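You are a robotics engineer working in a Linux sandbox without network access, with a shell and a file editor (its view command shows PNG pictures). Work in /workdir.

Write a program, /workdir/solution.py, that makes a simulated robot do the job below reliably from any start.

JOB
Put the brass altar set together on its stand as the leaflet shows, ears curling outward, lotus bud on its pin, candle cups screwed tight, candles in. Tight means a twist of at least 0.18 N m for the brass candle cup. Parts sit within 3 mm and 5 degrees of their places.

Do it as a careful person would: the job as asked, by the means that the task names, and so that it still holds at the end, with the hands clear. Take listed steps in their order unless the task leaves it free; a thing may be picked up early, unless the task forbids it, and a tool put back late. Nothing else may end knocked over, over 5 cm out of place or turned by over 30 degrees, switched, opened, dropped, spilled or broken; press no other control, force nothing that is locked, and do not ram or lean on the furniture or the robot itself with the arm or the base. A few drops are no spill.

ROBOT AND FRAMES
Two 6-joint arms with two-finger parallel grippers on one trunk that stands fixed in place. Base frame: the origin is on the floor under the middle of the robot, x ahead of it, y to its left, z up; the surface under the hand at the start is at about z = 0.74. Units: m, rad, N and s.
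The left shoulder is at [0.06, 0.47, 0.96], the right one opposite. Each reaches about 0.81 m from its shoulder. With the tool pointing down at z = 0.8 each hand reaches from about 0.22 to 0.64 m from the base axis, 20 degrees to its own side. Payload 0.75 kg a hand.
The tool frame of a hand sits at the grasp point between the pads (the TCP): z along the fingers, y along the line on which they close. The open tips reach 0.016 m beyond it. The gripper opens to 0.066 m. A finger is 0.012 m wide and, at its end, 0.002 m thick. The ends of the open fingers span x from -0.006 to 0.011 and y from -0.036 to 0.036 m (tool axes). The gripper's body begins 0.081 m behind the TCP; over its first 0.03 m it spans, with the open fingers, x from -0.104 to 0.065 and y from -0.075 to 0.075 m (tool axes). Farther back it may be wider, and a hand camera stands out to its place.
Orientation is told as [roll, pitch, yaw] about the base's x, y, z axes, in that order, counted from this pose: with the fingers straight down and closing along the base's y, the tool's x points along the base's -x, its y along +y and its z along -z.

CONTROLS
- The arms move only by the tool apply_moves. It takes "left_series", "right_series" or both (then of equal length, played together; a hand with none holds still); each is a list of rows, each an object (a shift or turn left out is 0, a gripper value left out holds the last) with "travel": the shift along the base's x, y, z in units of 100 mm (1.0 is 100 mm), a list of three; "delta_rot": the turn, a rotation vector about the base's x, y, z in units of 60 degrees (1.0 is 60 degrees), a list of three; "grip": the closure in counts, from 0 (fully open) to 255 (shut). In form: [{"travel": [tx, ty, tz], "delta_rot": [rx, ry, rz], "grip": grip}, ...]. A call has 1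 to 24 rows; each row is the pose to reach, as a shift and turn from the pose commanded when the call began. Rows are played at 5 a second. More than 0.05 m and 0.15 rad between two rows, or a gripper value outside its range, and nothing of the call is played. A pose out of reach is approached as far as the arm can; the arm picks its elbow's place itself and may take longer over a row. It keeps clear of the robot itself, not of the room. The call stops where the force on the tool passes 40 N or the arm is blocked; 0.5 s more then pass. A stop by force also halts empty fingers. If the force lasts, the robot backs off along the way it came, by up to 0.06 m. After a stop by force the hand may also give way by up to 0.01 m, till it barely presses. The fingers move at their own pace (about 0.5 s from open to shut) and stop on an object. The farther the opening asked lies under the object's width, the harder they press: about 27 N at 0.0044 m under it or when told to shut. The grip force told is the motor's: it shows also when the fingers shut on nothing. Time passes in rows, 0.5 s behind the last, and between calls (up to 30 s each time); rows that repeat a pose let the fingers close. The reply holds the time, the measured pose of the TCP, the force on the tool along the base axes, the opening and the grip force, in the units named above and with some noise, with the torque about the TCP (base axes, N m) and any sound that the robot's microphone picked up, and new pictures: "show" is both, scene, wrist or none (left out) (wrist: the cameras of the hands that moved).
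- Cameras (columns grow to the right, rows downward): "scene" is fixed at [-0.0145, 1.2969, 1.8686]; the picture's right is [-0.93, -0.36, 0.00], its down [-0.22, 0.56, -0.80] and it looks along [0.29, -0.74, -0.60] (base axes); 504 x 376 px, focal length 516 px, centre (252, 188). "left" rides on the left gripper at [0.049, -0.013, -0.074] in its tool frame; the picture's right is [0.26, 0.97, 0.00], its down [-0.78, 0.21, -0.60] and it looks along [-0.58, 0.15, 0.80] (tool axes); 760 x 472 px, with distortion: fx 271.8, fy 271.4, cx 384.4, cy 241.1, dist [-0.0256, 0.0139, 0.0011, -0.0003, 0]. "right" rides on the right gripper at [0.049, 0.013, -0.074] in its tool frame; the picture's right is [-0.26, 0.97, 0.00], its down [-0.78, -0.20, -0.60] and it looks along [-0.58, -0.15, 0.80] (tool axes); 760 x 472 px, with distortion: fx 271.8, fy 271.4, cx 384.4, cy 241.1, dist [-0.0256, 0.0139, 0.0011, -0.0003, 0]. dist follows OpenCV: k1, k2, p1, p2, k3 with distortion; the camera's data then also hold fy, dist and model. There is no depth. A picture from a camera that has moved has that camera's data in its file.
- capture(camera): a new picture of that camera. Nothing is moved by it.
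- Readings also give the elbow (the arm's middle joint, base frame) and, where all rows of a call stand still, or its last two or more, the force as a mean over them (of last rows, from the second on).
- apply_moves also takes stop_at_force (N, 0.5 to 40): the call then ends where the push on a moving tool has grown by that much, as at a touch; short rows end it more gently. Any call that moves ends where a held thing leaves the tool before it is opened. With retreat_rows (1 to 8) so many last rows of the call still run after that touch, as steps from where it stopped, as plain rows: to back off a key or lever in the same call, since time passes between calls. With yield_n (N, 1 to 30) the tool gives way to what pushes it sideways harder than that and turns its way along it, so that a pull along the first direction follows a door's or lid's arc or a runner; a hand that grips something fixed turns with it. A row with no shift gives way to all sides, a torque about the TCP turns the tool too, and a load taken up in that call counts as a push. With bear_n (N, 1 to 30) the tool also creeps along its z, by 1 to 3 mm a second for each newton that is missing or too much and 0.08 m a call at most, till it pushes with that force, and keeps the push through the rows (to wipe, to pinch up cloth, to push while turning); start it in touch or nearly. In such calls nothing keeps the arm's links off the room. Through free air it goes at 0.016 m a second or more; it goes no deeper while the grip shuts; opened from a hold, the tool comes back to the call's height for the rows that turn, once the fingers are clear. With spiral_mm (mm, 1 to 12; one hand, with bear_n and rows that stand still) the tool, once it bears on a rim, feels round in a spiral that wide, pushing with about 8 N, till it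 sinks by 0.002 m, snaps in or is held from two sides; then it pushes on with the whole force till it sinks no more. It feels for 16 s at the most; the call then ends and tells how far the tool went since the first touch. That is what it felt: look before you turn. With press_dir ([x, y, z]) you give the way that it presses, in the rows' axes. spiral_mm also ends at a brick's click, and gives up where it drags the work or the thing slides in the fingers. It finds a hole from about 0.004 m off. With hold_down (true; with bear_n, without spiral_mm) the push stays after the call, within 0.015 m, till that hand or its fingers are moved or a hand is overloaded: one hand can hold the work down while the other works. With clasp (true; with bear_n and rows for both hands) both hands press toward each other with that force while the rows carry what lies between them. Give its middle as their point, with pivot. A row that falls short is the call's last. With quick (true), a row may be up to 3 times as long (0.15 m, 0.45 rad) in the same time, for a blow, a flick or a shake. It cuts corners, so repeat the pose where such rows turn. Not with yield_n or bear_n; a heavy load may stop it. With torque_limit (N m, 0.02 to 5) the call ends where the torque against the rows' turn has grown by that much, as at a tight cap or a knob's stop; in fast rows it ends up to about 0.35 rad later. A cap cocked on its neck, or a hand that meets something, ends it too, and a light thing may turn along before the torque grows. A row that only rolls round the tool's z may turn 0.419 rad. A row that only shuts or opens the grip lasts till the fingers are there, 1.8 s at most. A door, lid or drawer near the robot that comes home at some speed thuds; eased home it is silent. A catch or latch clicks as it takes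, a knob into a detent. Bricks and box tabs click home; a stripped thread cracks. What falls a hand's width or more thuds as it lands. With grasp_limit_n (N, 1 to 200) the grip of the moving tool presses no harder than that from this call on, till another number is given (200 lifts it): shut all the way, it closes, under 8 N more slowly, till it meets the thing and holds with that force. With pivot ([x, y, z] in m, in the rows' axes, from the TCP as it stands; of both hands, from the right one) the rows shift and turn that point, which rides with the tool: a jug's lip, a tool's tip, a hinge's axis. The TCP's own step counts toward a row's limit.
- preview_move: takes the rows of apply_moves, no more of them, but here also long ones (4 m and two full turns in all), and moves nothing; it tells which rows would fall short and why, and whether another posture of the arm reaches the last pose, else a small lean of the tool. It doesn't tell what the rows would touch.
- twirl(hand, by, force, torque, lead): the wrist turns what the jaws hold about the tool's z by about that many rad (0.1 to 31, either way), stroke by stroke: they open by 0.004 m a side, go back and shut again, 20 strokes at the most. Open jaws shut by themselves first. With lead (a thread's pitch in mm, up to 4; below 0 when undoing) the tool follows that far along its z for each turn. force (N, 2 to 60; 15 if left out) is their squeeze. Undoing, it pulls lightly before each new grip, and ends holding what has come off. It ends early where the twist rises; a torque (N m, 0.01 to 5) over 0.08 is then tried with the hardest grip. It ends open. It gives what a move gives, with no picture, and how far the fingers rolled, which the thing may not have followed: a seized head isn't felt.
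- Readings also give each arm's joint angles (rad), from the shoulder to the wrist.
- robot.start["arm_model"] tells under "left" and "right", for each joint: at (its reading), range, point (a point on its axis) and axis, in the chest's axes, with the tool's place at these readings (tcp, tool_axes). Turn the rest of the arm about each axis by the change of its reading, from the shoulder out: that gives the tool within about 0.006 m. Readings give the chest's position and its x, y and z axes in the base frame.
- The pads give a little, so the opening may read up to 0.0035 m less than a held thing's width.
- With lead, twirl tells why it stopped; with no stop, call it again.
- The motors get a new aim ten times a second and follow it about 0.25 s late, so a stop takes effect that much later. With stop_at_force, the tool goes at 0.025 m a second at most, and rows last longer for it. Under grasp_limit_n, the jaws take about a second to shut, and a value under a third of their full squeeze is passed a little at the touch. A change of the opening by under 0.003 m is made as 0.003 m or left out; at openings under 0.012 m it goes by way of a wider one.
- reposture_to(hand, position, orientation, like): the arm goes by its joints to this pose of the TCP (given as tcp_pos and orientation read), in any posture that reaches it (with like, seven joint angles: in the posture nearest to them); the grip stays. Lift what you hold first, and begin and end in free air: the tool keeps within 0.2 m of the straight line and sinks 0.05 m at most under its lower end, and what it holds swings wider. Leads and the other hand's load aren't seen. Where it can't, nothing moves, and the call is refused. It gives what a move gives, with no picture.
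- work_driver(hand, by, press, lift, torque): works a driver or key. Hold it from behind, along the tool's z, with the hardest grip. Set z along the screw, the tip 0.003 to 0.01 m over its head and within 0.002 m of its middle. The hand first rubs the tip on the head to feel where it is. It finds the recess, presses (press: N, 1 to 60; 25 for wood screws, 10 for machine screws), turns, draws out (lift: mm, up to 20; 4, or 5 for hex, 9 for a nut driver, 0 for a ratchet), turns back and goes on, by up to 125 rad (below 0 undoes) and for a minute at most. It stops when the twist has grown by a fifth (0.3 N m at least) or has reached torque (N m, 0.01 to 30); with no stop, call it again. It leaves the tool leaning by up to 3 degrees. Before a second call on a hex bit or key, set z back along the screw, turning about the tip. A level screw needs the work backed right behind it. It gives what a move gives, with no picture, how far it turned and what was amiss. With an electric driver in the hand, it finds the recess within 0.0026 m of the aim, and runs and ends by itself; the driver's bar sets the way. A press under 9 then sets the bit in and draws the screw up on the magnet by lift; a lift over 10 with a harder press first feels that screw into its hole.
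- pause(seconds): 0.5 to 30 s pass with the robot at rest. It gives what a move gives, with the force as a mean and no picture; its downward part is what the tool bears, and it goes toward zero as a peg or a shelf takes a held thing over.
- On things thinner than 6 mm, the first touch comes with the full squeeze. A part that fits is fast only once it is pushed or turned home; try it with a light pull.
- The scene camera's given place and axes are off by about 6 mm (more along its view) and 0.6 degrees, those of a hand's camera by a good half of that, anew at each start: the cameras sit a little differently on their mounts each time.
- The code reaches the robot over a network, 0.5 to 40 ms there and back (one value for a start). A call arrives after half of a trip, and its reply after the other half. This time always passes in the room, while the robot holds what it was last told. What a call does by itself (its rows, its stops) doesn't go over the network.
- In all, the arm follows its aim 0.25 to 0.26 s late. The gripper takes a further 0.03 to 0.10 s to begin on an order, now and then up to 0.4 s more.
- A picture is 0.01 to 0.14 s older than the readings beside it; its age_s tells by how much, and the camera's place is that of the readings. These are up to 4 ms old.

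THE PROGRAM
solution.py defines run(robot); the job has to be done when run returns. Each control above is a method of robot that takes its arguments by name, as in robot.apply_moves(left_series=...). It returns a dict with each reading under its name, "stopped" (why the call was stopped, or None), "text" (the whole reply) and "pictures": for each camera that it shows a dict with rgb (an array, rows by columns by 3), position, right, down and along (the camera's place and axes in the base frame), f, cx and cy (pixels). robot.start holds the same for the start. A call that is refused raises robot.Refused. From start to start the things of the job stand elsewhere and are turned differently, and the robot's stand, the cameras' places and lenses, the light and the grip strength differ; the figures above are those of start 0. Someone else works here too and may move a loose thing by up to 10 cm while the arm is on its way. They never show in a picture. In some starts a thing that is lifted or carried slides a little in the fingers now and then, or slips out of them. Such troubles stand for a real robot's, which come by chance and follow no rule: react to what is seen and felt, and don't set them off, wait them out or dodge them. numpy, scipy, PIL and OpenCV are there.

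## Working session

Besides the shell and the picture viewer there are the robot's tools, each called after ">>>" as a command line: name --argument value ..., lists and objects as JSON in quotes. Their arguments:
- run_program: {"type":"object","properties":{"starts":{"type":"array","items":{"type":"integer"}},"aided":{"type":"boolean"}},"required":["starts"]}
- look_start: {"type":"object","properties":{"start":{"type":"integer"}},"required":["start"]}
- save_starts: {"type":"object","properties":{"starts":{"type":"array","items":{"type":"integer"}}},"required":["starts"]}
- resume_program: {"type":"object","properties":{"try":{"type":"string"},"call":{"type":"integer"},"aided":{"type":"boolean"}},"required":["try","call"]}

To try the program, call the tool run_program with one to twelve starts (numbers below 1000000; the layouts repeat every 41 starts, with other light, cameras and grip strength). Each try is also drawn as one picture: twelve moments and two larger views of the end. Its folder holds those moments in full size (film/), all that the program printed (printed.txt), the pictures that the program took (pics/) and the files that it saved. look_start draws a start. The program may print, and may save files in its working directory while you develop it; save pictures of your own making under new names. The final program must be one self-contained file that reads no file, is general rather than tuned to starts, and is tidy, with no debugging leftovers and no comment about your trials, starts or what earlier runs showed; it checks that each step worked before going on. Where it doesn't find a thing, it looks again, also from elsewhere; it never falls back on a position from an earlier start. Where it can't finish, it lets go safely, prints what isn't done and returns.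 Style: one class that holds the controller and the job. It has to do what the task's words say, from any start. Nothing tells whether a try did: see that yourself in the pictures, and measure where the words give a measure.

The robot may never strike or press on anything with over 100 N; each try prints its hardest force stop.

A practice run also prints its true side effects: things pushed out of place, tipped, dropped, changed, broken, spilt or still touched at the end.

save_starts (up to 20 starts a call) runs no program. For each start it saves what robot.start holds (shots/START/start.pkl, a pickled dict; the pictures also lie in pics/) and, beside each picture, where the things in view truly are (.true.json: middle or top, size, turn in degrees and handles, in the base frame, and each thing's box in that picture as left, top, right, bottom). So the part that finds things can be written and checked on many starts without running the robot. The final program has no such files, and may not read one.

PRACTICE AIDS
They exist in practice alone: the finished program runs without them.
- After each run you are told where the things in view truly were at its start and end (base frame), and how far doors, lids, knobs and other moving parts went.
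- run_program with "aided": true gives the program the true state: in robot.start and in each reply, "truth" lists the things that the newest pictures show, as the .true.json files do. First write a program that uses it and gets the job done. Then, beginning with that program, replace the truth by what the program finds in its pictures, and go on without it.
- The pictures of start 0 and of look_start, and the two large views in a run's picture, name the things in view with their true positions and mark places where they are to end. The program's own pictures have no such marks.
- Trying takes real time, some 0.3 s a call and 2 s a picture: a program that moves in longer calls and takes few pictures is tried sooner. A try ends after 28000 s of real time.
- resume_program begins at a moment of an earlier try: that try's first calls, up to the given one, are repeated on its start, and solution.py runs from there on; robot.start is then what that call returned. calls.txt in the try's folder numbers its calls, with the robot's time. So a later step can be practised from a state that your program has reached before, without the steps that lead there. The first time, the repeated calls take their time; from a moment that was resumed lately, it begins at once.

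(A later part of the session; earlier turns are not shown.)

>>> run_program --starts '[4]' --aided true

```text
start 4: the program ran to its end; ended at 350 s after 355 calls; force stops 0; side effects: altar pan1 is still touched; picture: runs/028_start4/film.png
truly, at the start (base frame, m): brass bell piece middle [0.584, 0.396, 0.755], turned 36.0 degrees; brass vase piece middle [0.683, -0.231, 0.763], turned 120.0 degrees; brass drip pan middle [0.69, 0.439, 0.747], turned 176.0 degrees; brass neck piece middle [0.512, 0.348, 0.752], turned 43.0 degrees; red altar candle middle [0.394, -0.122, 0.775], turned -70.0 degrees; brass censer ear middle [0.38, -0.023, 0.748], turned -112.0 degrees; brass bell piece middle [0.447, -0.39, 0.755], turned -70.0 degrees; brass vase piece middle [0.651, 0.332, 0.763], turned 96.0 degrees; brass drip pan middle [0.664, -0.352, 0.747], turned 48.0 degrees; brass neck piece middle [0.593, -0.136, 0.752], turned -30.0 degrees; red altar candle middle [0.409, -0.163, 0.775], turned -70.0 degrees; brass censer pot middle [0.429, 0.328, 0.777], turned -109.0 degrees; brass censer lid middle [0.371, 0.086, 0.765], turned 71.0 degrees; brass lotus bud middle [0.455, 0.004, 0.758], turned -31.0 degrees; brass candle cup middle [0.332, 0.348, 0.757], turned 152.0 degrees; brass candle cup middle [0.448, 0.165, 0.757], turned -51.0 degrees
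truly, at the end (base frame, m): brass bell piece middle [0.581, 0.244, 0.791], turned 81.0 degrees; brass vase piece middle [0.581, -0.025, 0.828], turned 146.0 degrees; brass drip pan middle [0.581, 0.244, 0.858], turned 149.0 degrees; brass neck piece middle [0.512, 0.348, 0.752], turned 43.0 degrees; red altar candle middle [0.394, -0.122, 0.775], turned -70.0 degrees; brass censer ear middle [0.38, -0.023, 0.748], turned -112.0 degrees; brass bell piece middle [0.58, -0.025, 0.791], turned -24.0 degrees; brass vase piece middle [0.581, 0.244, 0.828], turned 123.0 degrees; brass drip pan middle [0.63, -0.127, 0.976], turned 132.0 degrees; brass neck piece middle [0.593, -0.136, 0.752], turned -30.0 degrees; red altar candle middle [0.409, -0.163, 0.775], turned -70.0 degrees; brass censer ear middle [0.451, -0.275, 0.774], turned -70.0 degrees; brass censer pot middle [0.429, 0.328, 0.777], turned -109.0 degrees; brass censer lid middle [0.371, 0.086, 0.765], turned 71.0 degrees; brass lotus bud middle [0.455, 0.004, 0.758], turned -31.0 degrees; brass candle cup middle [0.332, 0.348, 0.757], turned 152.0 degrees
 candle is not in its place.


















































































































































































































































































































































































































































































































































































































































































































































































































































































































































































































































































































































































































































































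





















































































































































































































































































































































































































































































































































































#333 a pan has slipped; #336 row 3 steps farther than a row can; nothing moved; #338 row 3 steps farther than a row can; nothing moved; #340 row 3 steps farther than a row can; nothing moved; #342 row 3 steps farther than a row can; nothing moved; #344 row 3 steps farther than a row can; nothing moved; #346 row 3 steps farther than a row can; nothing moved; #348 row 3 steps farther than a row can; nothing moved; #350 row 3 steps farther than a row can; nothing moved; #352 row 3 steps farther than a row can; nothing moved
VERDICT 16 seen, worst 1.1 mm 0 deg, twists [] BAD(11) neck off 177.1 tilt 0 yaw 0; candle off 265.2 tilt 0 yaw 0; ear off 234.0 tilt 90 yaw 22
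```

```bash
cd /workdir && wc -l src/*.py && tail -n 60 runs/028_start4/printed.txt | cut -c1-220
```

```text
  171 src/a_head.py
  135 src/b_shapes.py
  278 src/c_vision.py
  125 src/d_grasps.py
  140 src/e_estimate.py
  128 src/f_find.py
  165 src/g_plan.py
   98 src/h_motion.py
  192 src/i_work.py
   46 src/j_job.py
 1478 total


























































#333 a pan has slipped; #336 row 3 steps farther than a row can; nothing moved; #338 row 3 steps farther than a row can; nothing moved; #340 row 3 steps farther than a row can; nothing moved; #342 row 3 steps farther tha
VERDICT 16 seen, worst 1.1 mm 0 deg, twists [] BAD(11) neck off 177.1 tilt 0 yaw 0; candle off 265.2 tilt 0 yaw 0; ear off 234.0 tilt 90 yaw 22
```

```bash
cd /workdir && cat src/i_work.py src/j_job.py
```

```text
    # ------------------------------------------------------------ looking

    def snap(self, arm):
        self.play(arm, arm.aim, show='wrist')
        return self.take_view(arm)

    def look(self, arm, target, slack=None):
        """Corrects the estimate with a new picture; tells whether the target shows where it is thought to be."""
        view = self.snap(arm)
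        for thing in sorted(self.things, key=lambda thing: -thing.shape.radius):
            if thing is not target and norm(place_of(thing)[:3, 3] - view.pose[:3, 3]) < 0.4:
                self.observe(view, thing)
        return self.observe(view, target, 0.27, slack).taken

    def tour(self, arm):
        """Pictures of the table from all round; each survey takes them from other places."""
        side, views = np.sign(arm.shoulder[1]), []
        shift = 0.025 * np.array([np.sin(2 * self.surveys), np.sin(4 * self.surveys), min(self.surveys, 1)])
        self.make_way(arm)
        for x, y, z, tilt, heading, roll in TOUR:
            axes = pointing(tilt * DEG, -side * heading * DEG, -side * roll * DEG)
            self.travel(arm, inverse(arm, frame(shift + (x, side * y, z), axes)))
            if arm.opening < OPEN - 3 * MM:
                self.grip(arm, OPEN)
            views.append(self.snap(arm))
        return views

    def survey(self):
        """Finds the stand and all loose things anew; the first time, also the cameras' places and the table."""
        views = [self.snap(arm) for arm in self.arms]
        views += [view for arm in self.arms for view in self.tour(arm)]
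        self.things = [thing for thing in self.things if thing.done or thing is self.stand]
        for arm in [] if self.surveys else self.arms:
            self.calibrate_camera(arm, [view for view in views if view.arm is arm])
        self.find_stand(views)
        self.find_parts(views)
        self.refine(views)
        if not self.surveys:
            self.map_table(views)
        self.surveys += 1
        self.read(self.reply)

    # ------------------------------------------------------------ taking and leaving parts

    def approach(self, arm, thing, path, width):
        """Brings the open fingers round a thing, along a path that is corrected by looking; tells the last pose."""
        self.make_way(arm)
        self.travel(arm, joints_for(arm, path[0], joints_for(arm, path[2])))
        self.grip(arm, open_for(width))
        path = inv(place_of(thing)) @ path
        for waypoint in path[:2]:
            self.glide(arm, place_of(thing) @ waypoint)
            if not thing.done:
                self.loosen(thing, doubt(1.5, 0, 0, 1.5))
            if not self.look(arm, thing):
                raise RuntimeError(f'a {thing.kind} is not where it was')
        self.glide(arm, place_of(thing) @ shifted(path[2], 0.3 * gap(path[1], path[2])[:3]))
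        self.settle(arm, place_of(thing) @ path[2])
        return path[2]

    def pick(self, move):
        arm, thing, grasps = move.arm, move.thing, self.grasps[move.thing.kind]
        width = grasps.widths[move.grasp]
        grasp = self.approach(arm, thing, move.path, width)
        self.grip(arm, 0, grasps.squeezes[move.grasp])
        if arm.opening < 0.4 * width:
            raise RuntimeError(f'the fingers missed a {thing.kind}')
        hold = inv(arm.local) @ place_of(thing)
        hold[1, 3] -= (hold @ grasp)[1, 3]
        self.restate(thing, arm.local @ hold, IN_HAND, arm)
        self.load(arm, thing)
        start = arm.local
        for share in (0.4, 1):
            self.glide(arm, shifted(start, share * LIFT * UP), free=share == 1)
        self.check_hold(arm)

    def check_hold(self, arm):
        self.loosen(arm.held, CREEP)
        if arm.opening < 3 * MM or not self.look(arm, arm.held, SLIDE):
            raise RuntimeError(f'a {arm.held.kind} has slipped')

    def lower(self, arm, goal, depth):
        """Lowers the held part from just over its seat's mouth until it meets something; tells the height left."""
        give = SOFTNESS @ (gravity_torques(arm, arm.q, 1) - gravity_torques(arm, arm.q)) ** 2
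        height, lag = depth + 3 * MM, 3.5 * MM + give * (3.5 + WEIGHTS[arm.held.kind] / 2)
        while True:
            sliding = 14 * MM < height < depth - 6 * MM
            height -= 8 * MM if sliding else 3 * MM
            self.glide(arm, goal(height), free=False)
            left = arm.local[2, 3] - goal(0)[2, 3]
            if left - height > lag + 3 * MM * sliding or height < -lag - 2 * MM:
                return left

    def release_path(self, arm, seat):
        """The cost and the tool's path for leaving the held part at a seat."""
        thing = arm.held
        hold = Record(poses=inv(thing.local)[None], widths=np.array([arm.opening]), turns=self.grasps[thing.kind].turns)
        (cost,), (path,) = self.handlings(arm, thing, place_of(seat), seat.depth + HOVER, hold)
        return cost, path

    def insert(self, arm, seat, rest):
        """Brings the held part to its seat, feeling round a little if it lands beside it; tells whether it went in."""
        for offset in SEARCH:
            def goal(height):
                return shifted(nudged(place_of(seat) @ rest, offset), height * UP) @ inv(arm.held.local)

            self.glide(arm, goal(seat.depth + 10 * MM))
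            self.check_hold(arm)
            self.settle(arm, goal(seat.depth + 3 * MM))
            self.lower(arm, goal, seat.depth)
            self.look(arm, arm.held, SLIDE)
            if gap(place_of(arm.held), place_of(seat))[2] < np.clip(seat.depth / 2, 3.5 * MM, 7 * MM):
                return True
        self.glide(arm, goal(seat.depth + HOVER))
        return False

    def put(self, arm, seat):
        thing, (cost, path) = arm.held, self.release_path(arm, seat)
        if cost >= UNFIT:
            raise RuntimeError(f'a {thing.kind} sits badly in the fingers')
        rest = inv(place_of(seat)) @ path[2] @ thing.local
        self.travel(arm, joints_for(arm, path[5], joints_for(arm, path[2])))
        self.check_hold(arm)
        if not self.insert(arm, seat, rest):
            raise RuntimeError(f'a {thing.kind} does not go in')
        self.let_go(arm, seat.parent, gap(path[0], path[2])[:3])
        if not self.look(arm, thing, doubt(5, 5, 8, 8)):
            raise RuntimeError(f'a {thing.kind} is not where it was left')
        if seat.parent is not None:
            self.confirm(thing, seat)

    def confirm(self, thing, seat):
        """Counts a part as in place if it sits close to its seat; any other is taken up again."""
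        pose, wanted = place_of(thing), place_of(seat)
        thing.done, thing.seat = norm(gap(pose, wanted)[:3]) < 4.5 * MM and pose[2, 2] > np.cos(7 * DEG), seat
        if thing.done and thing.kind in STACK:
            self.restate(thing, wanted, doubt(0.2, 3 if thing.kind == 'cup' else 0.3, 0.3), seat.parent)

    def let_go(self, arm, parent, away):
        thing = arm.held
        self.load(arm, None)
        self.glide(arm, arm.local, free=False)
        self.restate(thing, place_of(thing), doubt(1.5, 2, 3, 0.1 if thing.kind in TURNED else 3), parent)
        self.grip(arm, open_for(arm.opening))
        start = arm.local
        for share in (0.45, 1):
            self.glide(arm, shifted(start, share * away))

    def set_aside(self, arm):
        """Sets whatever the hand still holds down on a free spot of the table."""
        thing = arm.held
        if arm.opening < 3 * MM:
            return self.load(arm, None)
        rest = max(rests(thing.kind), key=lambda rest: rest[2, :3] @ place_of(thing)[2, :3])
        yaws = np.arange(0, 360 // len(self.grasps[thing.kind].turns), 45) * DEG
        halts = [Record(parent=None, local=upright(*spot, yaw) @ rest, depth=0.015)
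                 for spot in self.free_spots(thing)[:12] for yaw in yaws]
        _, path = min((self.release_path(arm, halt) for halt in halts), key=lambda way: way[0])
        self.travel(arm, joints_for(arm, path[5], joints_for(arm, path[2])))
        self.lower(arm, lambda height: shifted(path[2], height * UP), 0.025)
        self.let_go(arm, None, gap(path[0], path[2])[:3])

    # ------------------------------------------------------------ screwing

    def wind(self, stroke, start, end):
        """Turns the tool about the cup's axis from one angle of the stroke to another; tells the twist then felt."""
        arm, angles = stroke.arm, np.linspace(start, end, int(abs(end - start) / 0.11) + 2)[1:]
        self.follow(arm, upright(*place_of(stroke.cup)[:3, 3], angles) @ stroke.hold, free=end > start)
        return self.reply[arm.side + '_torque'] @ arm.local[:3, 2] / arm.local[2, 2]

    def screw(self, cup):
        """Runs a cup down its thread stroke by stroke, in small steps once the twist rises, until it is tight."""
        stroke, width = self.best_stroke(cup), self.grasps['cup'].widths[0]
        arm, angle, turned, strained, twists = stroke.arm, 0.0, 0.0, 0.0, [0.04]
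        self.approach(arm, cup, stroke.path, width)
        while turned < 7 * 2 * np.pi and cup.twist < 1.5 * TIGHT and (cup.twist < 1.15 * TIGHT or strained < 60 * DEG):
            if turned == 0 or angle < 3 * DEG - stroke.half:
                self.grip(arm, open_for(width))
                self.wind(stroke, angle, stroke.half)
                self.grip(arm, 0)
                angle = stroke.half
            rising = max(twists[-3:]) - np.median(twists) > 0.07
            step = min((7 if rising else 28) * DEG, angle + stroke.half)
            twists.append(self.wind(stroke, angle, angle - step))
            angle, turned, strained = angle - step, turned + step, (strained + step) * rising
            cup.twist = max(twists[-8:]) - np.median(twists) if turned > 2 * np.pi else 0.0
        self.grip(arm, open_for(width))
        self.wind(stroke, angle, 0)
        self.glide(arm, stroke.path[0])
        self.restate(cup, place_of(cup.seat), doubt(0.2, 1.5, 0.3), self.stand)
        self.look(arm, cup)

    # ------------------------------------------------------------ the whole job

    def step(self):
        """Takes the leaflet's next step; tells whether there was one."""
        for kind in ORDER:
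            for cup in self.mounted(kind):
                if kind == 'cup' and cup.twist < TIGHT:
                    self.screw(cup)
                    return True
            if self.seats(kind):
                move = self.next_move(kind)
                self.pick(move)
                self.put(move.arm, move.seat)
                return True
        return False

    def clear_hands(self):
        for arm in self.arms:
            if arm.held:
                self.set_aside(arm)
            if self.reply[arm.side + '_finger_force'] > 3:
                self.grip(arm, open_for(arm.opening))

    def assemble(self):
        """Works through the leaflet; after any trouble it frees the hands, looks at the table anew and goes on."""
        for attempt in range(ROUNDS + 1):
            try:
                self.clear_hands()
                if attempt < ROUNDS:
                    self.survey()
                    for _ in range(STEPS):
                        if not self.step():
                            break
                self.park(self.arms)
                break
            except (RuntimeError, self.robot.Refused) as trouble:
                print('Trouble:', trouble)
        missing = [kind for kind in ORDER if len(self.mounted(kind)) < (1 if kind in ('pot', 'lid', 'bud') else 2)]
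        loose = ['a cup is not tight' for cup in self.mounted('cup') if cup.twist < TIGHT]
        undone = [f'a {kind} is not in its place' for kind in missing] + loose
        print('Not done: ' + ', '.join(undone) + '.' if undone else 'The altar set stands complete.')


def run(robot):
    AltarJob(robot).assemble()
```

```bash
cd /workdir && cat src/h_motion.py src/e_estimate.py; cat dev/overlay.py
```

```text
    # ------------------------------------------------------------ moving an arm

    def read(self, reply):
        self.reply = reply
        for arm in self.arms:
            arm.opening = reply[arm.side + '_opening']
            self.locate(arm, read_arm(arm, reply)[0])

    def play(self, arm, aims, grip=None, **options):
        """Sends joint aims as rows; tells whether they all ran."""
        aims = np.reshape(aims, (-1, 6))
        stride = gap(forward(arm, aims), forward(arm, np.vstack([arm.aim, aims[:-1]])))
        counts = np.maximum(norm(stride[:, :3], axis=1) / 0.04, norm(stride[:, 3:], axis=1) / 0.12).astype(int) + 1
        aims = np.vstack([np.linspace(a, b, n + 1)[1:] for a, b, n in zip([arm.aim, *aims], aims, counts)])
        for part in np.array_split(aims, (len(aims) + 23) // 24):
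            rows = [dict(travel=(step[:3] * 10).tolist(), delta_rot=(step[3:] / (60 * DEG)).tolist(),
                         **({} if grip is None else dict(grip=int(grip))))
                    for step in gap(forward(arm, part), forward(arm, arm.aim))]
            self.read(self.robot.apply_moves(**{arm.side + '_series': rows}, **options))
            arm.aim = arm.q + joint_lags(arm, arm.q)[0] if self.reply['stopped'] else part[-1]
            if self.reply['stopped'] or 'out of reach' in self.reply['text']:
                return False
        return True

    def lead(self, arm, path):
        """Aims that lie ahead of a joint path by each joint's friction and sag, and the joints' last senses."""
        sense = np.clip(np.diff(np.vstack([arm.q, path]), axis=0) * len(path) / (0.08 * DEG), -1, 1)
        sag, friction = joint_lags(arm, path)
        return np.clip(path + sag + sense * friction, *arm.limits), sense[-1]

    def learn_lags(self, arm, miss, sense, moved):
        """Kalman update of each joint's sag and friction beyond the model, from how far it fell short of its goal."""
        arm.lag_spread += LAG_DOUBT[:, None] ** 2 * np.diag([1, 0.3]) * (0.02 + min(moved, 1))
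        rows = np.c_[np.ones(6), sense]
        gain = (arm.lag_spread * rows[:, None]).sum(2)
        total = (gain * rows).sum(1) + joint_lags(arm, arm.q)[1] ** 2 * (0.1 + 2 * (1 - abs(sense)))
        change = gain * (np.clip(miss, -DEG, DEG) / total)[:, None]
        arm.lags = np.clip(arm.lags + change, -3 * LAG_DOUBT, 3 * LAG_DOUBT)
        arm.lag_spread -= gain[:, :, None] * gain[:, None] / total[:, None, None]

    def load(self, arm, thing):
        """Notes what the hand holds; what was learnt of the lags under another load no longer holds."""
        arm.held, arm.lags, arm.lag_spread = thing, np.zeros((6, 2)), LAG_DOUBT[:, None] ** 2 * np.eye(2)

    def swing(self, arm, q):
        """Goes to joint readings by the joints."""
        moved, ((aim,), sense) = norm(q - arm.q), self.lead(arm, q[None])
        pose, like = forward(arm, aim), np.zeros(7)
        like[arm.index] = aim * arm.sense
        try:
            self.read(self.robot.reposture_to(
                hand=arm.side, position=pose[:3, 3].tolist(), like=like.tolist(),
                orientation=Rotation.from_matrix(pose[:3, :3] @ pointing(0, 0).T).as_euler('xyz').tolist()))
        except self.robot.Refused:
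            self.play(arm, aim)
        if self.reply['stopped']:
            arm.aim = arm.q + joint_lags(arm, arm.q)[0]
            raise RuntimeError(f'the {arm.side} arm has met something')
        arm.aim = aim
        self.learn_lags(arm, q - arm.q, sense, moved)

    def follow(self, arm, poses, free=True):
        """Leads the tool through true poses; where it is free of contact, the joints' lags are learnt."""
        path = joints_for(arm, poses, arm.q)
        moved, (aims, sense) = norm(path[-1] - arm.q), self.lead(arm, path)
        ran = self.play(arm, aims)
        if ran and free:
            self.learn_lags(arm, path[-1] - arm.q, sense, moved)
        return ran

    def glide(self, arm, goal, free=True):
        way = gap(goal, arm.local)
        count = int(max(norm(way[:3]) / 0.01, norm(way[3:]) / 0.08)) + 1
        return self.follow(arm, nudged(arm.local, np.linspace(0, way, count + 1)[1:]), free)

    def settle(self, arm, goal):
        for _ in range(3):
            self.glide(arm, goal)
            if norm(gap(goal, arm.local)[:3]) < 1.2 * MM:
                break

    def travel(self, arm, goal):
        """Goes to joint readings round everything, in swings short enough to stay near the straight line."""
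        for q in self.route(arm, goal):
            for via in np.linspace(arm.q, q, int(abs(q - arm.q).max() / (50 * DEG)) + 2)[1:]:
                self.swing(arm, via)

    def park(self, arms):
        for arm in arms:
            if abs(arm.q - PARK).max() > 5 * DEG:
                self.travel(arm, PARK)

    def make_way(self, arm):
        self.park([other for other in self.arms if other is not arm])

    def grip(self, arm, opening, squeeze=200):
        self.play(arm, [arm.aim] * 2, grip=255 * (1 - opening / OPEN), grasp_limit_n=squeeze)


# ---------------------------------------------------------------- the job

def place_of(member):
    """The pose in the base frame of a member whose own pose is told in its parent's frame."""
    return member.local if member.parent is None else place_of(member.parent) @ member.local


def doubt(across, up=0.1, lean=0.1, yaw=0.1):
    """Standard deviations of a pose, from mm and degrees."""
    return np.array([across * MM, across * MM, up * MM, lean * DEG, lean * DEG, yaw * DEG])


class AltarJob:
    """Keeps a joint estimate of the arms' errors and the parts' poses, and assembles the set with it."""

    def __init__(self, robot):
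        self.robot, self.shapes, self.reply = robot, make_shapes(), robot.start
        self.grasps = {kind: make_grasps(kind) for kind in ORDER}
        self.members, self.things, self.spread = [], [], np.zeros((0, 0))
        self.arms = [self.enrol_arm(side) for side in ('left', 'right')]
        self.stand = self.enrol_thing('stand', upright(0.52, 0, TABLE, np.pi / 2), doubt(30, yaw=6))
        trunk = [lathe([(95, 0), (95, 260)], *arm.shoulder[:2] / MM) for arm in self.arms]
        self.fixtures = [(make_shape(trunk + [block([(186, 650, 0), (186, 650, 104)])]), upright(0, 0, TABLE))]
        self.surveys = 0
        self.read(robot.start)

    # ------------------------------------------------------------ the estimate

    def enrol(self, doubts, **fields):
        first = len(self.spread)
        self.spread = block_diag(self.spread, np.diag(doubts ** 2))
        self.members.append(Record(slot=slice(first, len(self.spread)), **fields))
        return self.members[-1]

    def enrol_arm(self, side):
        start = self.robot.start
        arm = self.enrol(ARM_DOUBT, kind='arm', parent=None, errors=np.zeros(len(ARM_DOUBT)),
                         **vars(make_arm(side, start)))
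        self.load(arm, None)
        arm.q, pose = read_arm(arm, start)
        arm.aim = arm.q
        arm.camera = self.enrol(doubt(3, 3, 0.25, 0.25), kind='camera', parent=arm,
                                local=inv(pose) @ camera_pose(start['pictures'][side]))
        return arm

    def enrol_thing(self, kind, pose, doubts):
        self.things.append(self.enrol(doubts, kind=kind, shape=self.shapes[kind], parent=None, local=pose, done=False,
                                      twist=0.0))
        return self.things[-1]

    def restate(self, thing, pose, doubts, parent=None):
        """Forgets what was known of a thing's pose; the doubts are told in its parent's axes."""
        thing.parent, thing.local = parent, pose if parent is None else inv(place_of(parent)) @ pose
        self.spread[thing.slot], self.spread[:, thing.slot] = 0, 0
        self.spread[thing.slot, thing.slot] = np.diag(doubts ** 2)

    def locate(self, arm, q):
        """Takes new joint readings; the part of the arm's error that no model explains fades with the distance."""
        kept = np.exp(-norm(q - arm.q))
        slack = np.arange(len(self.spread))[arm.slot][SLACK]
        self.spread[slack] *= kept
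        self.spread[:, slack] *= kept
        self.spread[slack, slack] += (1 - kept ** 2) * ARM_DOUBT[SLACK] ** 2
        arm.errors[SLACK] *= kept
        arm.q, arm.local = q, true_pose(arm, q)
        changed = np.array([true_pose(arm, q, errors) for errors in arm.errors + 1e-5 * np.eye(len(arm.errors))])
        arm.slopes = gap(changed, arm.local).T / 1e-5

    def motion(self, member, point):
        """The step of a member about a point, in base axes, for a unit step of each unknown."""
        slopes = np.zeros((6, len(self.spread)))
        while member is not None:
            pose = place_of(member)
            own = member.slopes if member.kind == 'arm' else np.kron(np.eye(2), (pose @ inv(member.local))[:3, :3])
            slopes[:, member.slot], member = lever(point - pose[:3, 3]) @ own, member.parent
        return slopes

    def correct(self, link, spread, step, information):
        """Kalman update with a fitted step of the six combinations of unknowns in `link`."""
        gain = self.spread @ link.T
        change = gain @ np.linalg.solve(spread, step)
        self.spread -= gain @ np.linalg.solve(np.eye(6) + information @ spread, information) @ gain.T
        for member in self.members:
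            if member.kind == 'arm':
                member.errors += change[member.slot]
                member.local = true_pose(member, member.q)
            else:
                member.local = nudged(member.local, change[member.slot])

    def take_view(self, arm):
        """The arm's newest picture, without the fingers' part of it."""
        view = make_view(self.reply['pictures'][arm.side])
        view.arm, view.q, view.opening = arm, arm.q, arm.opening
        self.mask_fingers(view)
        return view

    def mask_fingers(self, view):
        view.pose = place_of(view.arm.camera)
        covered = silhouette(view, [solid * MM for solid in finger_solids(view.opening)], view.arm.local)
        view.free = cv2.erode(1 - covered, np.ones((7, 7)), borderValue=0).astype(np.float32)

    def scenery(self, without=()):
        return [(thing.shape, place_of(thing)) for thing in self.things if thing not in without]

    def loosen(self, thing, doubts):
        self.spread[thing.slot, thing.slot] += np.diag(doubts ** 2)

    def measure(self, view, thing, slack=0.0):
        """Fits one thing in a view, within the estimate's doubts and any slack beyond them."""
        view.pose, pose = place_of(view.arm.camera), place_of(thing)
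        link = self.motion(thing, pose[:3, 3]) - self.motion(view.arm.camera, pose[:3, 3])
        distance, own = norm(pose[:3, 3] - view.pose[:3, 3]), link[:, thing.slot] * slack
        error = np.repeat([0.1 * MM + distance / 1000, 0.2 * MM / thing.shape.radius], 3)
        spread = link @ self.spread @ link.T + np.diag(error ** 2) + own @ own.T
        return Record(link=link, spread=spread, **vars(fit(view, thing.shape, pose, spread, self.scenery([thing]))))

    def observe(self, view, thing, least=0.35, slack=None):
        """Corrects the estimate by one thing if enough of its edges show; with slack, the thing may have moved."""
        found = self.measure(view, thing)
        if slack is not None:
            moved = self.measure(view, thing, slack)
            if moved.support > max(found.support + 0.08, 0.35) and moved.count > 0.6 * found.count:
                self.loosen(thing, slack)
                found = moved
        found.taken = found.support > least and found.surprise < 6
        if found.taken:
            self.correct(found.link, found.spread, found.step, found.information)
            view.pose = place_of(view.arm.camera)
        return found

    def calibrate_camera(self, arm, views):
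        """Finds the camera's place on the hand from the open fingers, which stand still in its pictures."""
        still = np.percentile([view.rgb for view in views], 80, axis=0)
        view = make_view(dict(self.robot.start['pictures'][arm.side], rgb=still))
        view.foreground = np.clip((110 - still[..., 1]) / 60, 0, 1).astype(np.float32)
        fingers = make_shape(finger_solids(views[0].opening)[:4], rim_only=True)
        view.arm = arm
        return self.observe(view, self.enrol(doubt(0.1), kind='fingers', shape=fingers, parent=arm, local=frame()))

import pickle,time,os,traceback
np.set_printoptions(suppress=True,precision=1,linewidth=200)
K6=np.array([1e3]*3+[57.3]*3)
class Logged:
    def __init__(s,robot,first=0):
        s.r=robot; s.start=robot.start; s.Refused=robot.Refused; s.log=[]; s.n=first-1; s.note('start',{},robot.start)
    def note(s,name,kw,o):
        s.n+=1; o['n']=s.n
        d={k:v for k,v in o.items() if k!='pictures'}; d['pictures']={h:{k:v for k,v in p.items() if k!='rgb'} for h,p in o.get('pictures',{}).items()}
        s.log.append((name,kw,d))
        if o.get('stopped') or 'out of reach' in o.get('text',''): print('   !! #%d'%s.n,o.get('stopped'),[l for l in o['text'].split('\n') if 'reach' in l])
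        for l in o.get('text','').split('\n'):
            if 'sound' in l.lower() or 'heard' in l.lower(): print('   ~~ #%d'%s.n,l)
    def __getattr__(s,name):
        def f(**kw):
            try: o=getattr(s.r,name)(**kw)
            except s.Refused as e: s.n+=1; print('   !! refused',e); raise
            s.note(name,kw,o); return o
        return f
    def save(s): pickle.dump(s.log,open('log.pkl','wb'))
def state_of(job):
    d={k:v for k,v in vars(job).items() if k not in('robot','shapes','grasps','reply','views')}
    return d
class Dev(AltarJob):
    verbose=True
    def checkpoint(s,tag=''):
        n=s.robot.n; os.makedirs('ck',exist_ok=True); import gzip
        pickle.dump(state_of(s),gzip.open('ck/%d.pkl'%n,'wb',1)); print('CK #%d t=%.0f'%(n,s.reply['t']),tag)
    def truth_near(s,thing):
        c=carry(place_of(thing),thing.shape.middle[None])[0]
        T=[t for t in s.reply.get('truth',[]) if thing.kind in t['name'] and not(thing.kind=='candle' and 'cup' in t['name'])]
        if not T: return ''
        t=min(T,key=lambda t:norm(t['centre']-c)); return 'true %s z%s tilt %s yaw %s'%(np.array(t['centre'][:2])*1e3,np.array(t.get('foot_top_z',0))*1e3-740,t.get('tilt'),t.get('yaw'))
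    def observe(s,view,thing,*a,**k):
        before=thing.local; f=AltarJob.observe(s,view,thing,*a,**k); s.seen.append((thing,f,before)); return f
    def snap(s,arm):
        s.seen=[]; v=AltarJob.snap(s,arm); s.last=v; return v
    def look(s,arm,target,*a,**k):
        r=AltarJob.look(s,arm,target,*a,**k); T=place_of(target)
        s.looks.append(Record(n=s.robot.n,side=arm.side,pose=s.last.pose,tool=arm.local,opening=arm.opening,things=[(t.kind,place_of(t)) for t in s.things],target=s.things.index(target) if target in s.things else -1))
        f=[f for t,f,b in s.seen if t is target][-1]; st=[f for t,f,b in s.seen if t is s.stand]
        bad=' '.join('%s:%.2f'%(t.kind,f.support) for t,f,b in s.seen if f.count>30 and not f.taken and t is not target)
        print('  look #%d %s sup %.2f n%d sur %.1f step %s | stand %s | at %s lean %.1f'%(s.robot.n,target.kind,f.support,f.count,f.surprise,f.step*K6,'%.2f %.1f'%(st[0].support,st[0].surprise) if st else '',(T[:3,3]-TABLE*UP)*1e3,np.degrees(np.arccos(min(1,T[2,2])))),s.truth_near(target),('bad '+bad) if bad else '')
        return r
    def glide(s,arm,goal,*a,**k):
        r=AltarJob.glide(s,arm,goal,*a,**k)
        if s.verbose: print('    glide #%d z %.1f err %s F %s'%(s.robot.n,goal[2,3]*1e3-740,gap(arm.local,goal)*K6,np.array(s.reply[arm.side+'_contact_force'])),'lags',*['%.2f/%.2f'%tuple(x) for x in np.degrees(arm.lags[1:3])])
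        return r
    def swing(s,arm,q):
        q0=arm.q
        try: AltarJob.swing(s,arm,q)
        except s.robot.Refused: print('   from',np.degrees(q0),'to',np.degrees(q)); raise
        if s.verbose: print('    swing #%d %s q %s miss %s'%(s.robot.n,arm.side,np.degrees(q).round().astype(int),np.degrees(q-arm.q)))
    def grip(s,arm,*a,**k):
        AltarJob.grip(s,arm,*a,**k); print('    grip #%d open %.1f force %.1f'%(s.robot.n,arm.opening*1e3,s.reply[arm.side+'_finger_force']))
    def wind(s,st,a0,angle,**k):
        r=AltarJob.wind(s,st,a0,angle,**k); arm=st.arm
        if arm.opening<.03: print('    wind #%d to %.0f twist %.2f err %s F %s'%(s.robot.n,np.degrees(angle),r,gap(arm.local,upright(*place_of(st.cup)[:3,3],angle)@st.hold)*K6,np.array(s.reply[arm.side+'_contact_force'])))
        return r
    def best_stroke(s,cup):
        st=AltarJob.best_stroke(s,cup); print('STROKE',st.arm.side,'half %.0f tilt %.0f cost %.1f'%(np.degrees(st.half),np.degrees(np.arccos(-st.hold[2,2])),st.cost)); return st
    def step(s):
        s.checkpoint(); return AltarJob.step(s)
    def survey(s):
        t=time.process_time(); AltarJob.survey(s); print('SURVEY %d cpu %.0f:'%(s.surveys,time.process_time()-t),' '.join('%s(%.0f,%.0f)'%(t.kind,*place_of(t)[:2,3]*1e3) for t in s.things if not t.done))
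    def pick(s,m):
        T=m.path[2]; print('PICK %s %s at %s cost %.1f tilt %.0f head %.0f -> %s %s'%(m.thing.kind,m.arm.side,place_of(m.thing)[:2,3]*1e3,m.cost,np.degrees(np.arccos(-T[2,2])),np.degrees(np.arctan2(T[1,2],T[0,2])),'relay' if m.seat.parent is None else 'seat',place_of(m.seat)[:2,3]*1e3))
        return AltarJob.pick(s,m)
def begin(robot,resume=None):
    if resume:
        import gzip
        tag,n=resume; job=Dev.__new__(Dev); vars(job).update(pickle.load(gzip.open('/workdir/runs/%s/ck/%d.pkl'%(tag,n))))
        job.robot=Logged(robot,n); job.shapes=make_shapes(); job.grasps={k:make_grasps(k) for k in ORDER}; job.seen=[]; job.looks=[]
        for t in job.things: t.shape=job.shapes[t.kind]; vars(t).setdefault('twist',0.0)
        if not hasattr(job,'surveys'):
            job.surveys=1
            for a in job.arms: a.lags=np.zeros((6,2)); a.lag_spread=LAG_DOUBT[:, None] ** 2 * np.eye(2)
        job.read(robot.start)
    else:
        Dev.seen=[]; job=Dev(Logged(robot)); job.looks=[]; job.seen=[]
    return job
_state_of=state_of
def state_of(job): return {k:v for k,v in _state_of(job).items() if k not in('seen','looks','last')}
def finish(job):
    job.robot.save(); pickle.dump(job.looks,open('looks.pkl','wb'))
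WANT=dict(bell=(135,791),vase=(135,828),pan=(135,858),neck=(135,878),cup=(135,907),candle=(135,937.5),pot=(0,807),ear=(61.5,846),lid=(0,862),bud=(0,895))
def verdict(job):
    T={}
    for cam in('scene','left','right'):
        for t in job.robot.capture(camera=cam).get('truth',[]): T[tuple(t['centre'])]=t
    T=list(T.values()); kind=lambda t:next((k for k in ORDER if k in t['name']),None)
    B=[np.array(t['centre'])*1e3 for t in T if kind(t)=='bell']
    if len(B)<2: return print('VERDICT no truth',len(T))
    c=(B[0]+B[1])/2; u=(B[0]-B[1])/norm(B[0]-B[1]); out=[]; n=0; worst=(0,0)
    for t in T:
        k=kind(t)
        if k is None or 'holder' in t['name'] or 'block' in t['name']: continue
        p=np.array(t['centre'])*1e3; a=(p-c)@u; e=norm(c+u*np.sign(a)*WANT[k][0]+UP*(WANT[k][1]-c[2])-p); n+=1
        dy=abs((t['yaw']-np.degrees(np.arctan2(u[1],u[0]))+90)%180-90) if k in('pot','ear','lid') else 0
        if e>2.6 or t['tilt']>4 or dy>4: out.append('%s off %.1f tilt %d yaw %.0f'%(k,e,t['tilt'],dy))
        else: worst=(max(worst[0],e),max(worst[1],t['tilt'],dy))
    print('VERDICT %d seen, worst %.1f mm %.0f deg, twists %s'%(n,*worst,['%.2f'%t.twist for t in job.mounted('cup')]),'BAD(%d) '%len(out)+'; '.join(out[:3]) if out else 'OK')
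import builtins
NOTES=[]
def print(*a,**k):
    builtins.print(*a,**k)
    if a and a[0]=='Trouble:': NOTES.append('#%d %s'%(JOB[0].robot.n,a[1]))
JOB=[]
def play_out(job,work):
    JOB.append(job)
    try: work()
    except Exception: traceback.print_exc(file=__import__('sys').stdout); NOTES.append(traceback.format_exc()[-300:])
    print('\n'*1800,end=''); print('; '.join(NOTES)[:600]); verdict(job); finish(job)
```

```bash
cd /workdir && grep -n '' runs/028_start4/printed.txt | grep -v ':$' | tail -n 75 | cut -c1-260
```

```text
295:CK #301 t=313 
296:PICK pan right at [ 663.8 -358.1] cost 0.5 tilt 44 head -44 -> seat [584.7 -31.1]
297:    swing #302 left q [-22  20  79  -1  55  -1] miss [ 0.   0.1  0.3  0.2 -0.3 -0.1]
298:    swing #303 left q [  0 -15 100   0  75   0] miss [ 0.1  0.2 -0.1 -0.2  0.3  0. ]
299:    swing #304 right q [ 14  18  85 -28  64  49] miss [ 0.2  0.  -0.2 -0.1 -0.2 -0.1]
300:    swing #305 right q [ 29  51  71 -56  54  97] miss [-0.2 -0.   0.  -0.1  0.1  0.3]
301:    grip #306 open 66.0 force 0.2
302:    glide #307 z 61.1 err [-0.4 -0.8 -0.7  0.   0.1 -0.5] F [ 4.5  3.1 -3. ] lags -0.08/0.05 0.20/0.02
303:  look #308 pan sup 0.56 n316 sur 1.5 step [-1.   0.4  1.3  0.1  0.1 -0.4] | stand 0.00 0.0 | at [ 663.  -357.7    0. ] lean 0.0 true [ 664. -352.] z[ 0. 15.] tilt 0 yaw 48.0 
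304:    glide #309 z 39.3 err [-0.  -0.9  0.2 -0.3 -0.2 -0.1] F [-4.  -1.1  1.8] lags -0.08/0.05 0.17/0.03
305:  look #310 pan sup 0.57 n384 sur 0.9 step [ 0.  -0.2 -0.2  0.2  0.2  0.3] | stand 0.00 0.0 | at [ 663.1 -358.     0. ] lean 0.0 true [ 664. -352.] z[ 0. 15.] tilt 0 yaw 48.0 
306:    glide #311 z 26.9 err [-0.1 -0.8  0.   0.2 -0.1  0. ] F [-2.8 -2.   1.4] lags -0.05/0.06 0.07/0.07
307:    glide #312 z 21.5 err [-0.3 -0.9  0.7  0.  -0.  -0.1] F [-4.4 -2.2  1.9] lags -0.01/0.08 0.02/0.09
308:    grip #313 open 57.5 force 33.1
309:    glide #314 z 40.1 err [-1.2  0.1 -1.   0.2  0.2  0. ] F [ 6.3  3.1 -4.8] lags 0.00/0.00 0.00/0.00
310:    glide #315 z 67.1 err [-2.  -0.2 -0.6  0.   0.4  0. ] F [ 2.7  1.2 -4.7] lags 0.08/-0.04 -0.05/0.01
311:  look #316 pan sup 0.40 n416 sur 2.3 step [-2.1  2.7  0.9 -0.   0.3  0.1] | stand  | at [ 659.6 -354.7   45.7] lean 0.7 true [ 664. -352.] z[44. 59.] tilt 0 yaw 49.0 
312:    swing #317 right q [ 30  49  59 -33  51  53] miss [-0.3 -0.2  0.3  0.4 -0.  -0.6]
313:    swing #318 right q [ 34  46  53 -11  48  15] miss [ 0.   0.2 -0.4  0.2  0.6  0.3]
314:    swing #319 right q [ 39  42  47  11  46 -24] miss [-0.1 -0.   0.2  0.2 -0.1 -0.3]
315:    swing #320 right q [ 39  44  56  14  36 -28] miss [ 0.1 -0.2  0.2  0.  -0.6  0. ]
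316:  look #321 pan sup 0.39 n423 sur 1.3 step [-0.5 -0.2  0.2  0.3  0.4 -0. ] | stand 0.67 0.6 | at [583.1 -32.1 177.5] lean 0.9 true [583. -22.] z[175. 191.] tilt 1 yaw 144.0 
317:    glide #322 z 191.8 err [ 0.6 -1.1 -1.3  0.  -0.1  0.1] F [ 0.7 -0.3  0.3] lags -0.05/-0.09 0.01/0.03
318:  look #323 pan sup 0.39 n423 sur 1.2 step [-0.4 -0.4  0.2  0.1  0.4 -0.1] | stand 0.68 1.2 | at [585.2 -32.5 169.8] lean 0.3 true [585. -22.] z[167. 183.] tilt 0 yaw 144.0 
319:    glide #324 z 184.6 err [ 1.  -1.4 -0.3  0.1  0.1  0. ] F [-0.4  0.4 -0.2] lags -0.06/-0.09 0.01/0.03
320:    glide #325 z 184.6 err [ 1.7 -1.1 -0.3  0.2 -0.  -0.7] F [ 1.   1.1 -1.2] lags -0.06/-0.09 0.00/0.03
321:    glide #326 z 184.6 err [-1.3  0.8  0.6  0.1  0.4  0.3] F [-1.  -1.6 -3.4] lags -0.06/-0.09 0.03/0.01
322:    glide #327 z 181.6 err [ 0.7  0.8  2.2  0.3 -0.3 -0.1] F [2.1 1.3 5.3] lags -0.06/-0.09 0.03/0.01
323:    glide #328 z 178.6 err [ 0.9  0.9  5.2  0.6 -0.2 -0.2] F [-0.7 -1.1  2.3] lags -0.06/-0.09 0.03/0.01
324:    glide #329 z 175.6 err [ 1.2  1.2  8.2  0.4 -0.6 -0.1] F [-0.5  0.1  4.2] lags -0.06/-0.09 0.03/0.01
325:    glide #330 z 167.6 err [ 2.5  2.6 14.6  1.6 -1.  -0.4] F [1.6 2.3 7.2] lags -0.06/-0.09 0.03/0.01
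326:  look #331 pan sup 0.18 n429 sur 2.2 step [-0.1  0.  -0.5  0.5 -0.1  0.1] | stand 0.68 0.6 | at [587.6 -27.8 161. ] lean 2.0 true [587. -18.] z[154. 180.] tilt 12 yaw 145.0 bad pan:0.32
327:    glide #332 z 191.6 err [-0.5  1.   1.   0.1 -0.3  0.1] F [ 0.6  1.2 -4.3] lags -0.02/-0.12 -0.04/0.05
328:  look #333 pan sup 0.18 n395 sur 3.6 step [ 0.3  0.4  1.5 -2.9  1.7  0. ] | stand 0.66 1.2 | at [584.7 -30.  172.3] lean 0.4 true [584. -20.] z[163. 192.] tilt 14 yaw 145.0 
329:Trouble: a pan has slipped
330:    swing #334 right q [ 34  29  81 -32   8   5] miss [-0.1 -0.2 -0.1  1.  -0.1 -1.3]
331:   !! refused it found no way there; nothing moved
332:   !! refused row 3 steps farther than a row can; nothing moved
333:   from [ 34.   29.2  81.4 -32.9   7.7   6.3] to [ 28.5  13.8 105.7 -77.1 -19.3  38.3]
334:Trouble: row 3 steps farther than a row can; nothing moved
335:   !! refused it found no way there; nothing moved
336:   !! refused row 3 steps farther than a row can; nothing moved
337:   from [ 34.   29.2  81.4 -32.9   7.7   6.3] to [ 28.6  13.9 105.7 -77.6 -19.2  38.9]
338:Trouble: row 3 steps farther than a row can; nothing moved
339:   !! refused it found no way there; nothing moved
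340:   !! refused row 3 steps farther than a row can; nothing moved
341:   from [ 34.   29.2  81.4 -32.9   7.7   6.3] to [ 28.6  13.9 105.7 -77.6 -19.2  38.9]
342:Trouble: row 3 steps farther than a row can; nothing moved
343:   !! refused it found no way there; nothing moved
344:   !! refused row 3 steps farther than a row can; nothing moved
345:   from [ 34.   29.2  81.4 -32.9   7.7   6.3] to [ 28.6  13.9 105.7 -77.6 -19.2  38.9]
346:Trouble: row 3 steps farther than a row can; nothing moved
347:   !! refused it found no way there; nothing moved
348:   !! refused row 3 steps farther than a row can; nothing moved
349:   from [ 34.   29.2  81.4 -32.9   7.7   6.3] to [ 28.6  13.9 105.7 -77.6 -19.2  38.9]
350:Trouble: row 3 steps farther than a row can; nothing moved
351:   !! refused it found no way there; nothing moved
352:   !! refused row 3 steps farther than a row can; nothing moved
353:   from [ 34.   29.2  81.4 -32.9   7.7   6.3] to [ 28.6  13.9 105.7 -77.6 -19.2  38.9]
354:Trouble: row 3 steps farther than a row can; nothing moved
355:   !! refused it found no way there; nothing moved
356:   !! refused row 3 steps farther than a row can; nothing moved
357:   from [ 34.   29.2  81.4 -32.9   7.7   6.3] to [ 28.6  13.9 105.7 -77.6 -19.2  38.9]
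358:Trouble: row 3 steps farther than a row can; nothing moved
359:   !! refused it found no way there; nothing moved
360:   !! refused row 3 steps farther than a row can; nothing moved
361:   from [ 34.   29.2  81.4 -32.9   7.7   6.3] to [ 28.6  13.9 105.7 -77.6 -19.2  38.9]
362:Trouble: row 3 steps farther than a row can; nothing moved
363:   !! refused it found no way there; nothing moved
364:   !! refused row 3 steps farther than a row can; nothing moved
365:   from [ 34.   29.2  81.4 -32.9   7.7   6.3] to [ 28.6  13.9 105.7 -77.6 -19.2  38.9]
366:Trouble: row 3 steps farther than a row can; nothing moved
367:Not done: a pan is not in its place, a neck is not in its place, a cup is not in its place, a pot is not in its place, a ear is not in its place, a lid is not in its place, a bud is not in its place, a candle is not in its place.
2168:#333 a pan has slipped; #336 row 3 steps farther than a row can; nothing moved; #338 row 3 steps farther than a row can; nothing moved; #340 row 3 steps farther than a row can; nothing moved; #342 row 3 steps farther than a row can; nothing moved; #344 ro
2169:VERDICT 16 seen, worst 1.1 mm 0 deg, twists [] BAD(11) neck off 177.1 tilt 0 yaw 0; candle off 265.2 tilt 0 yaw 0; ear off 234.0 tilt 90 yaw 22
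```

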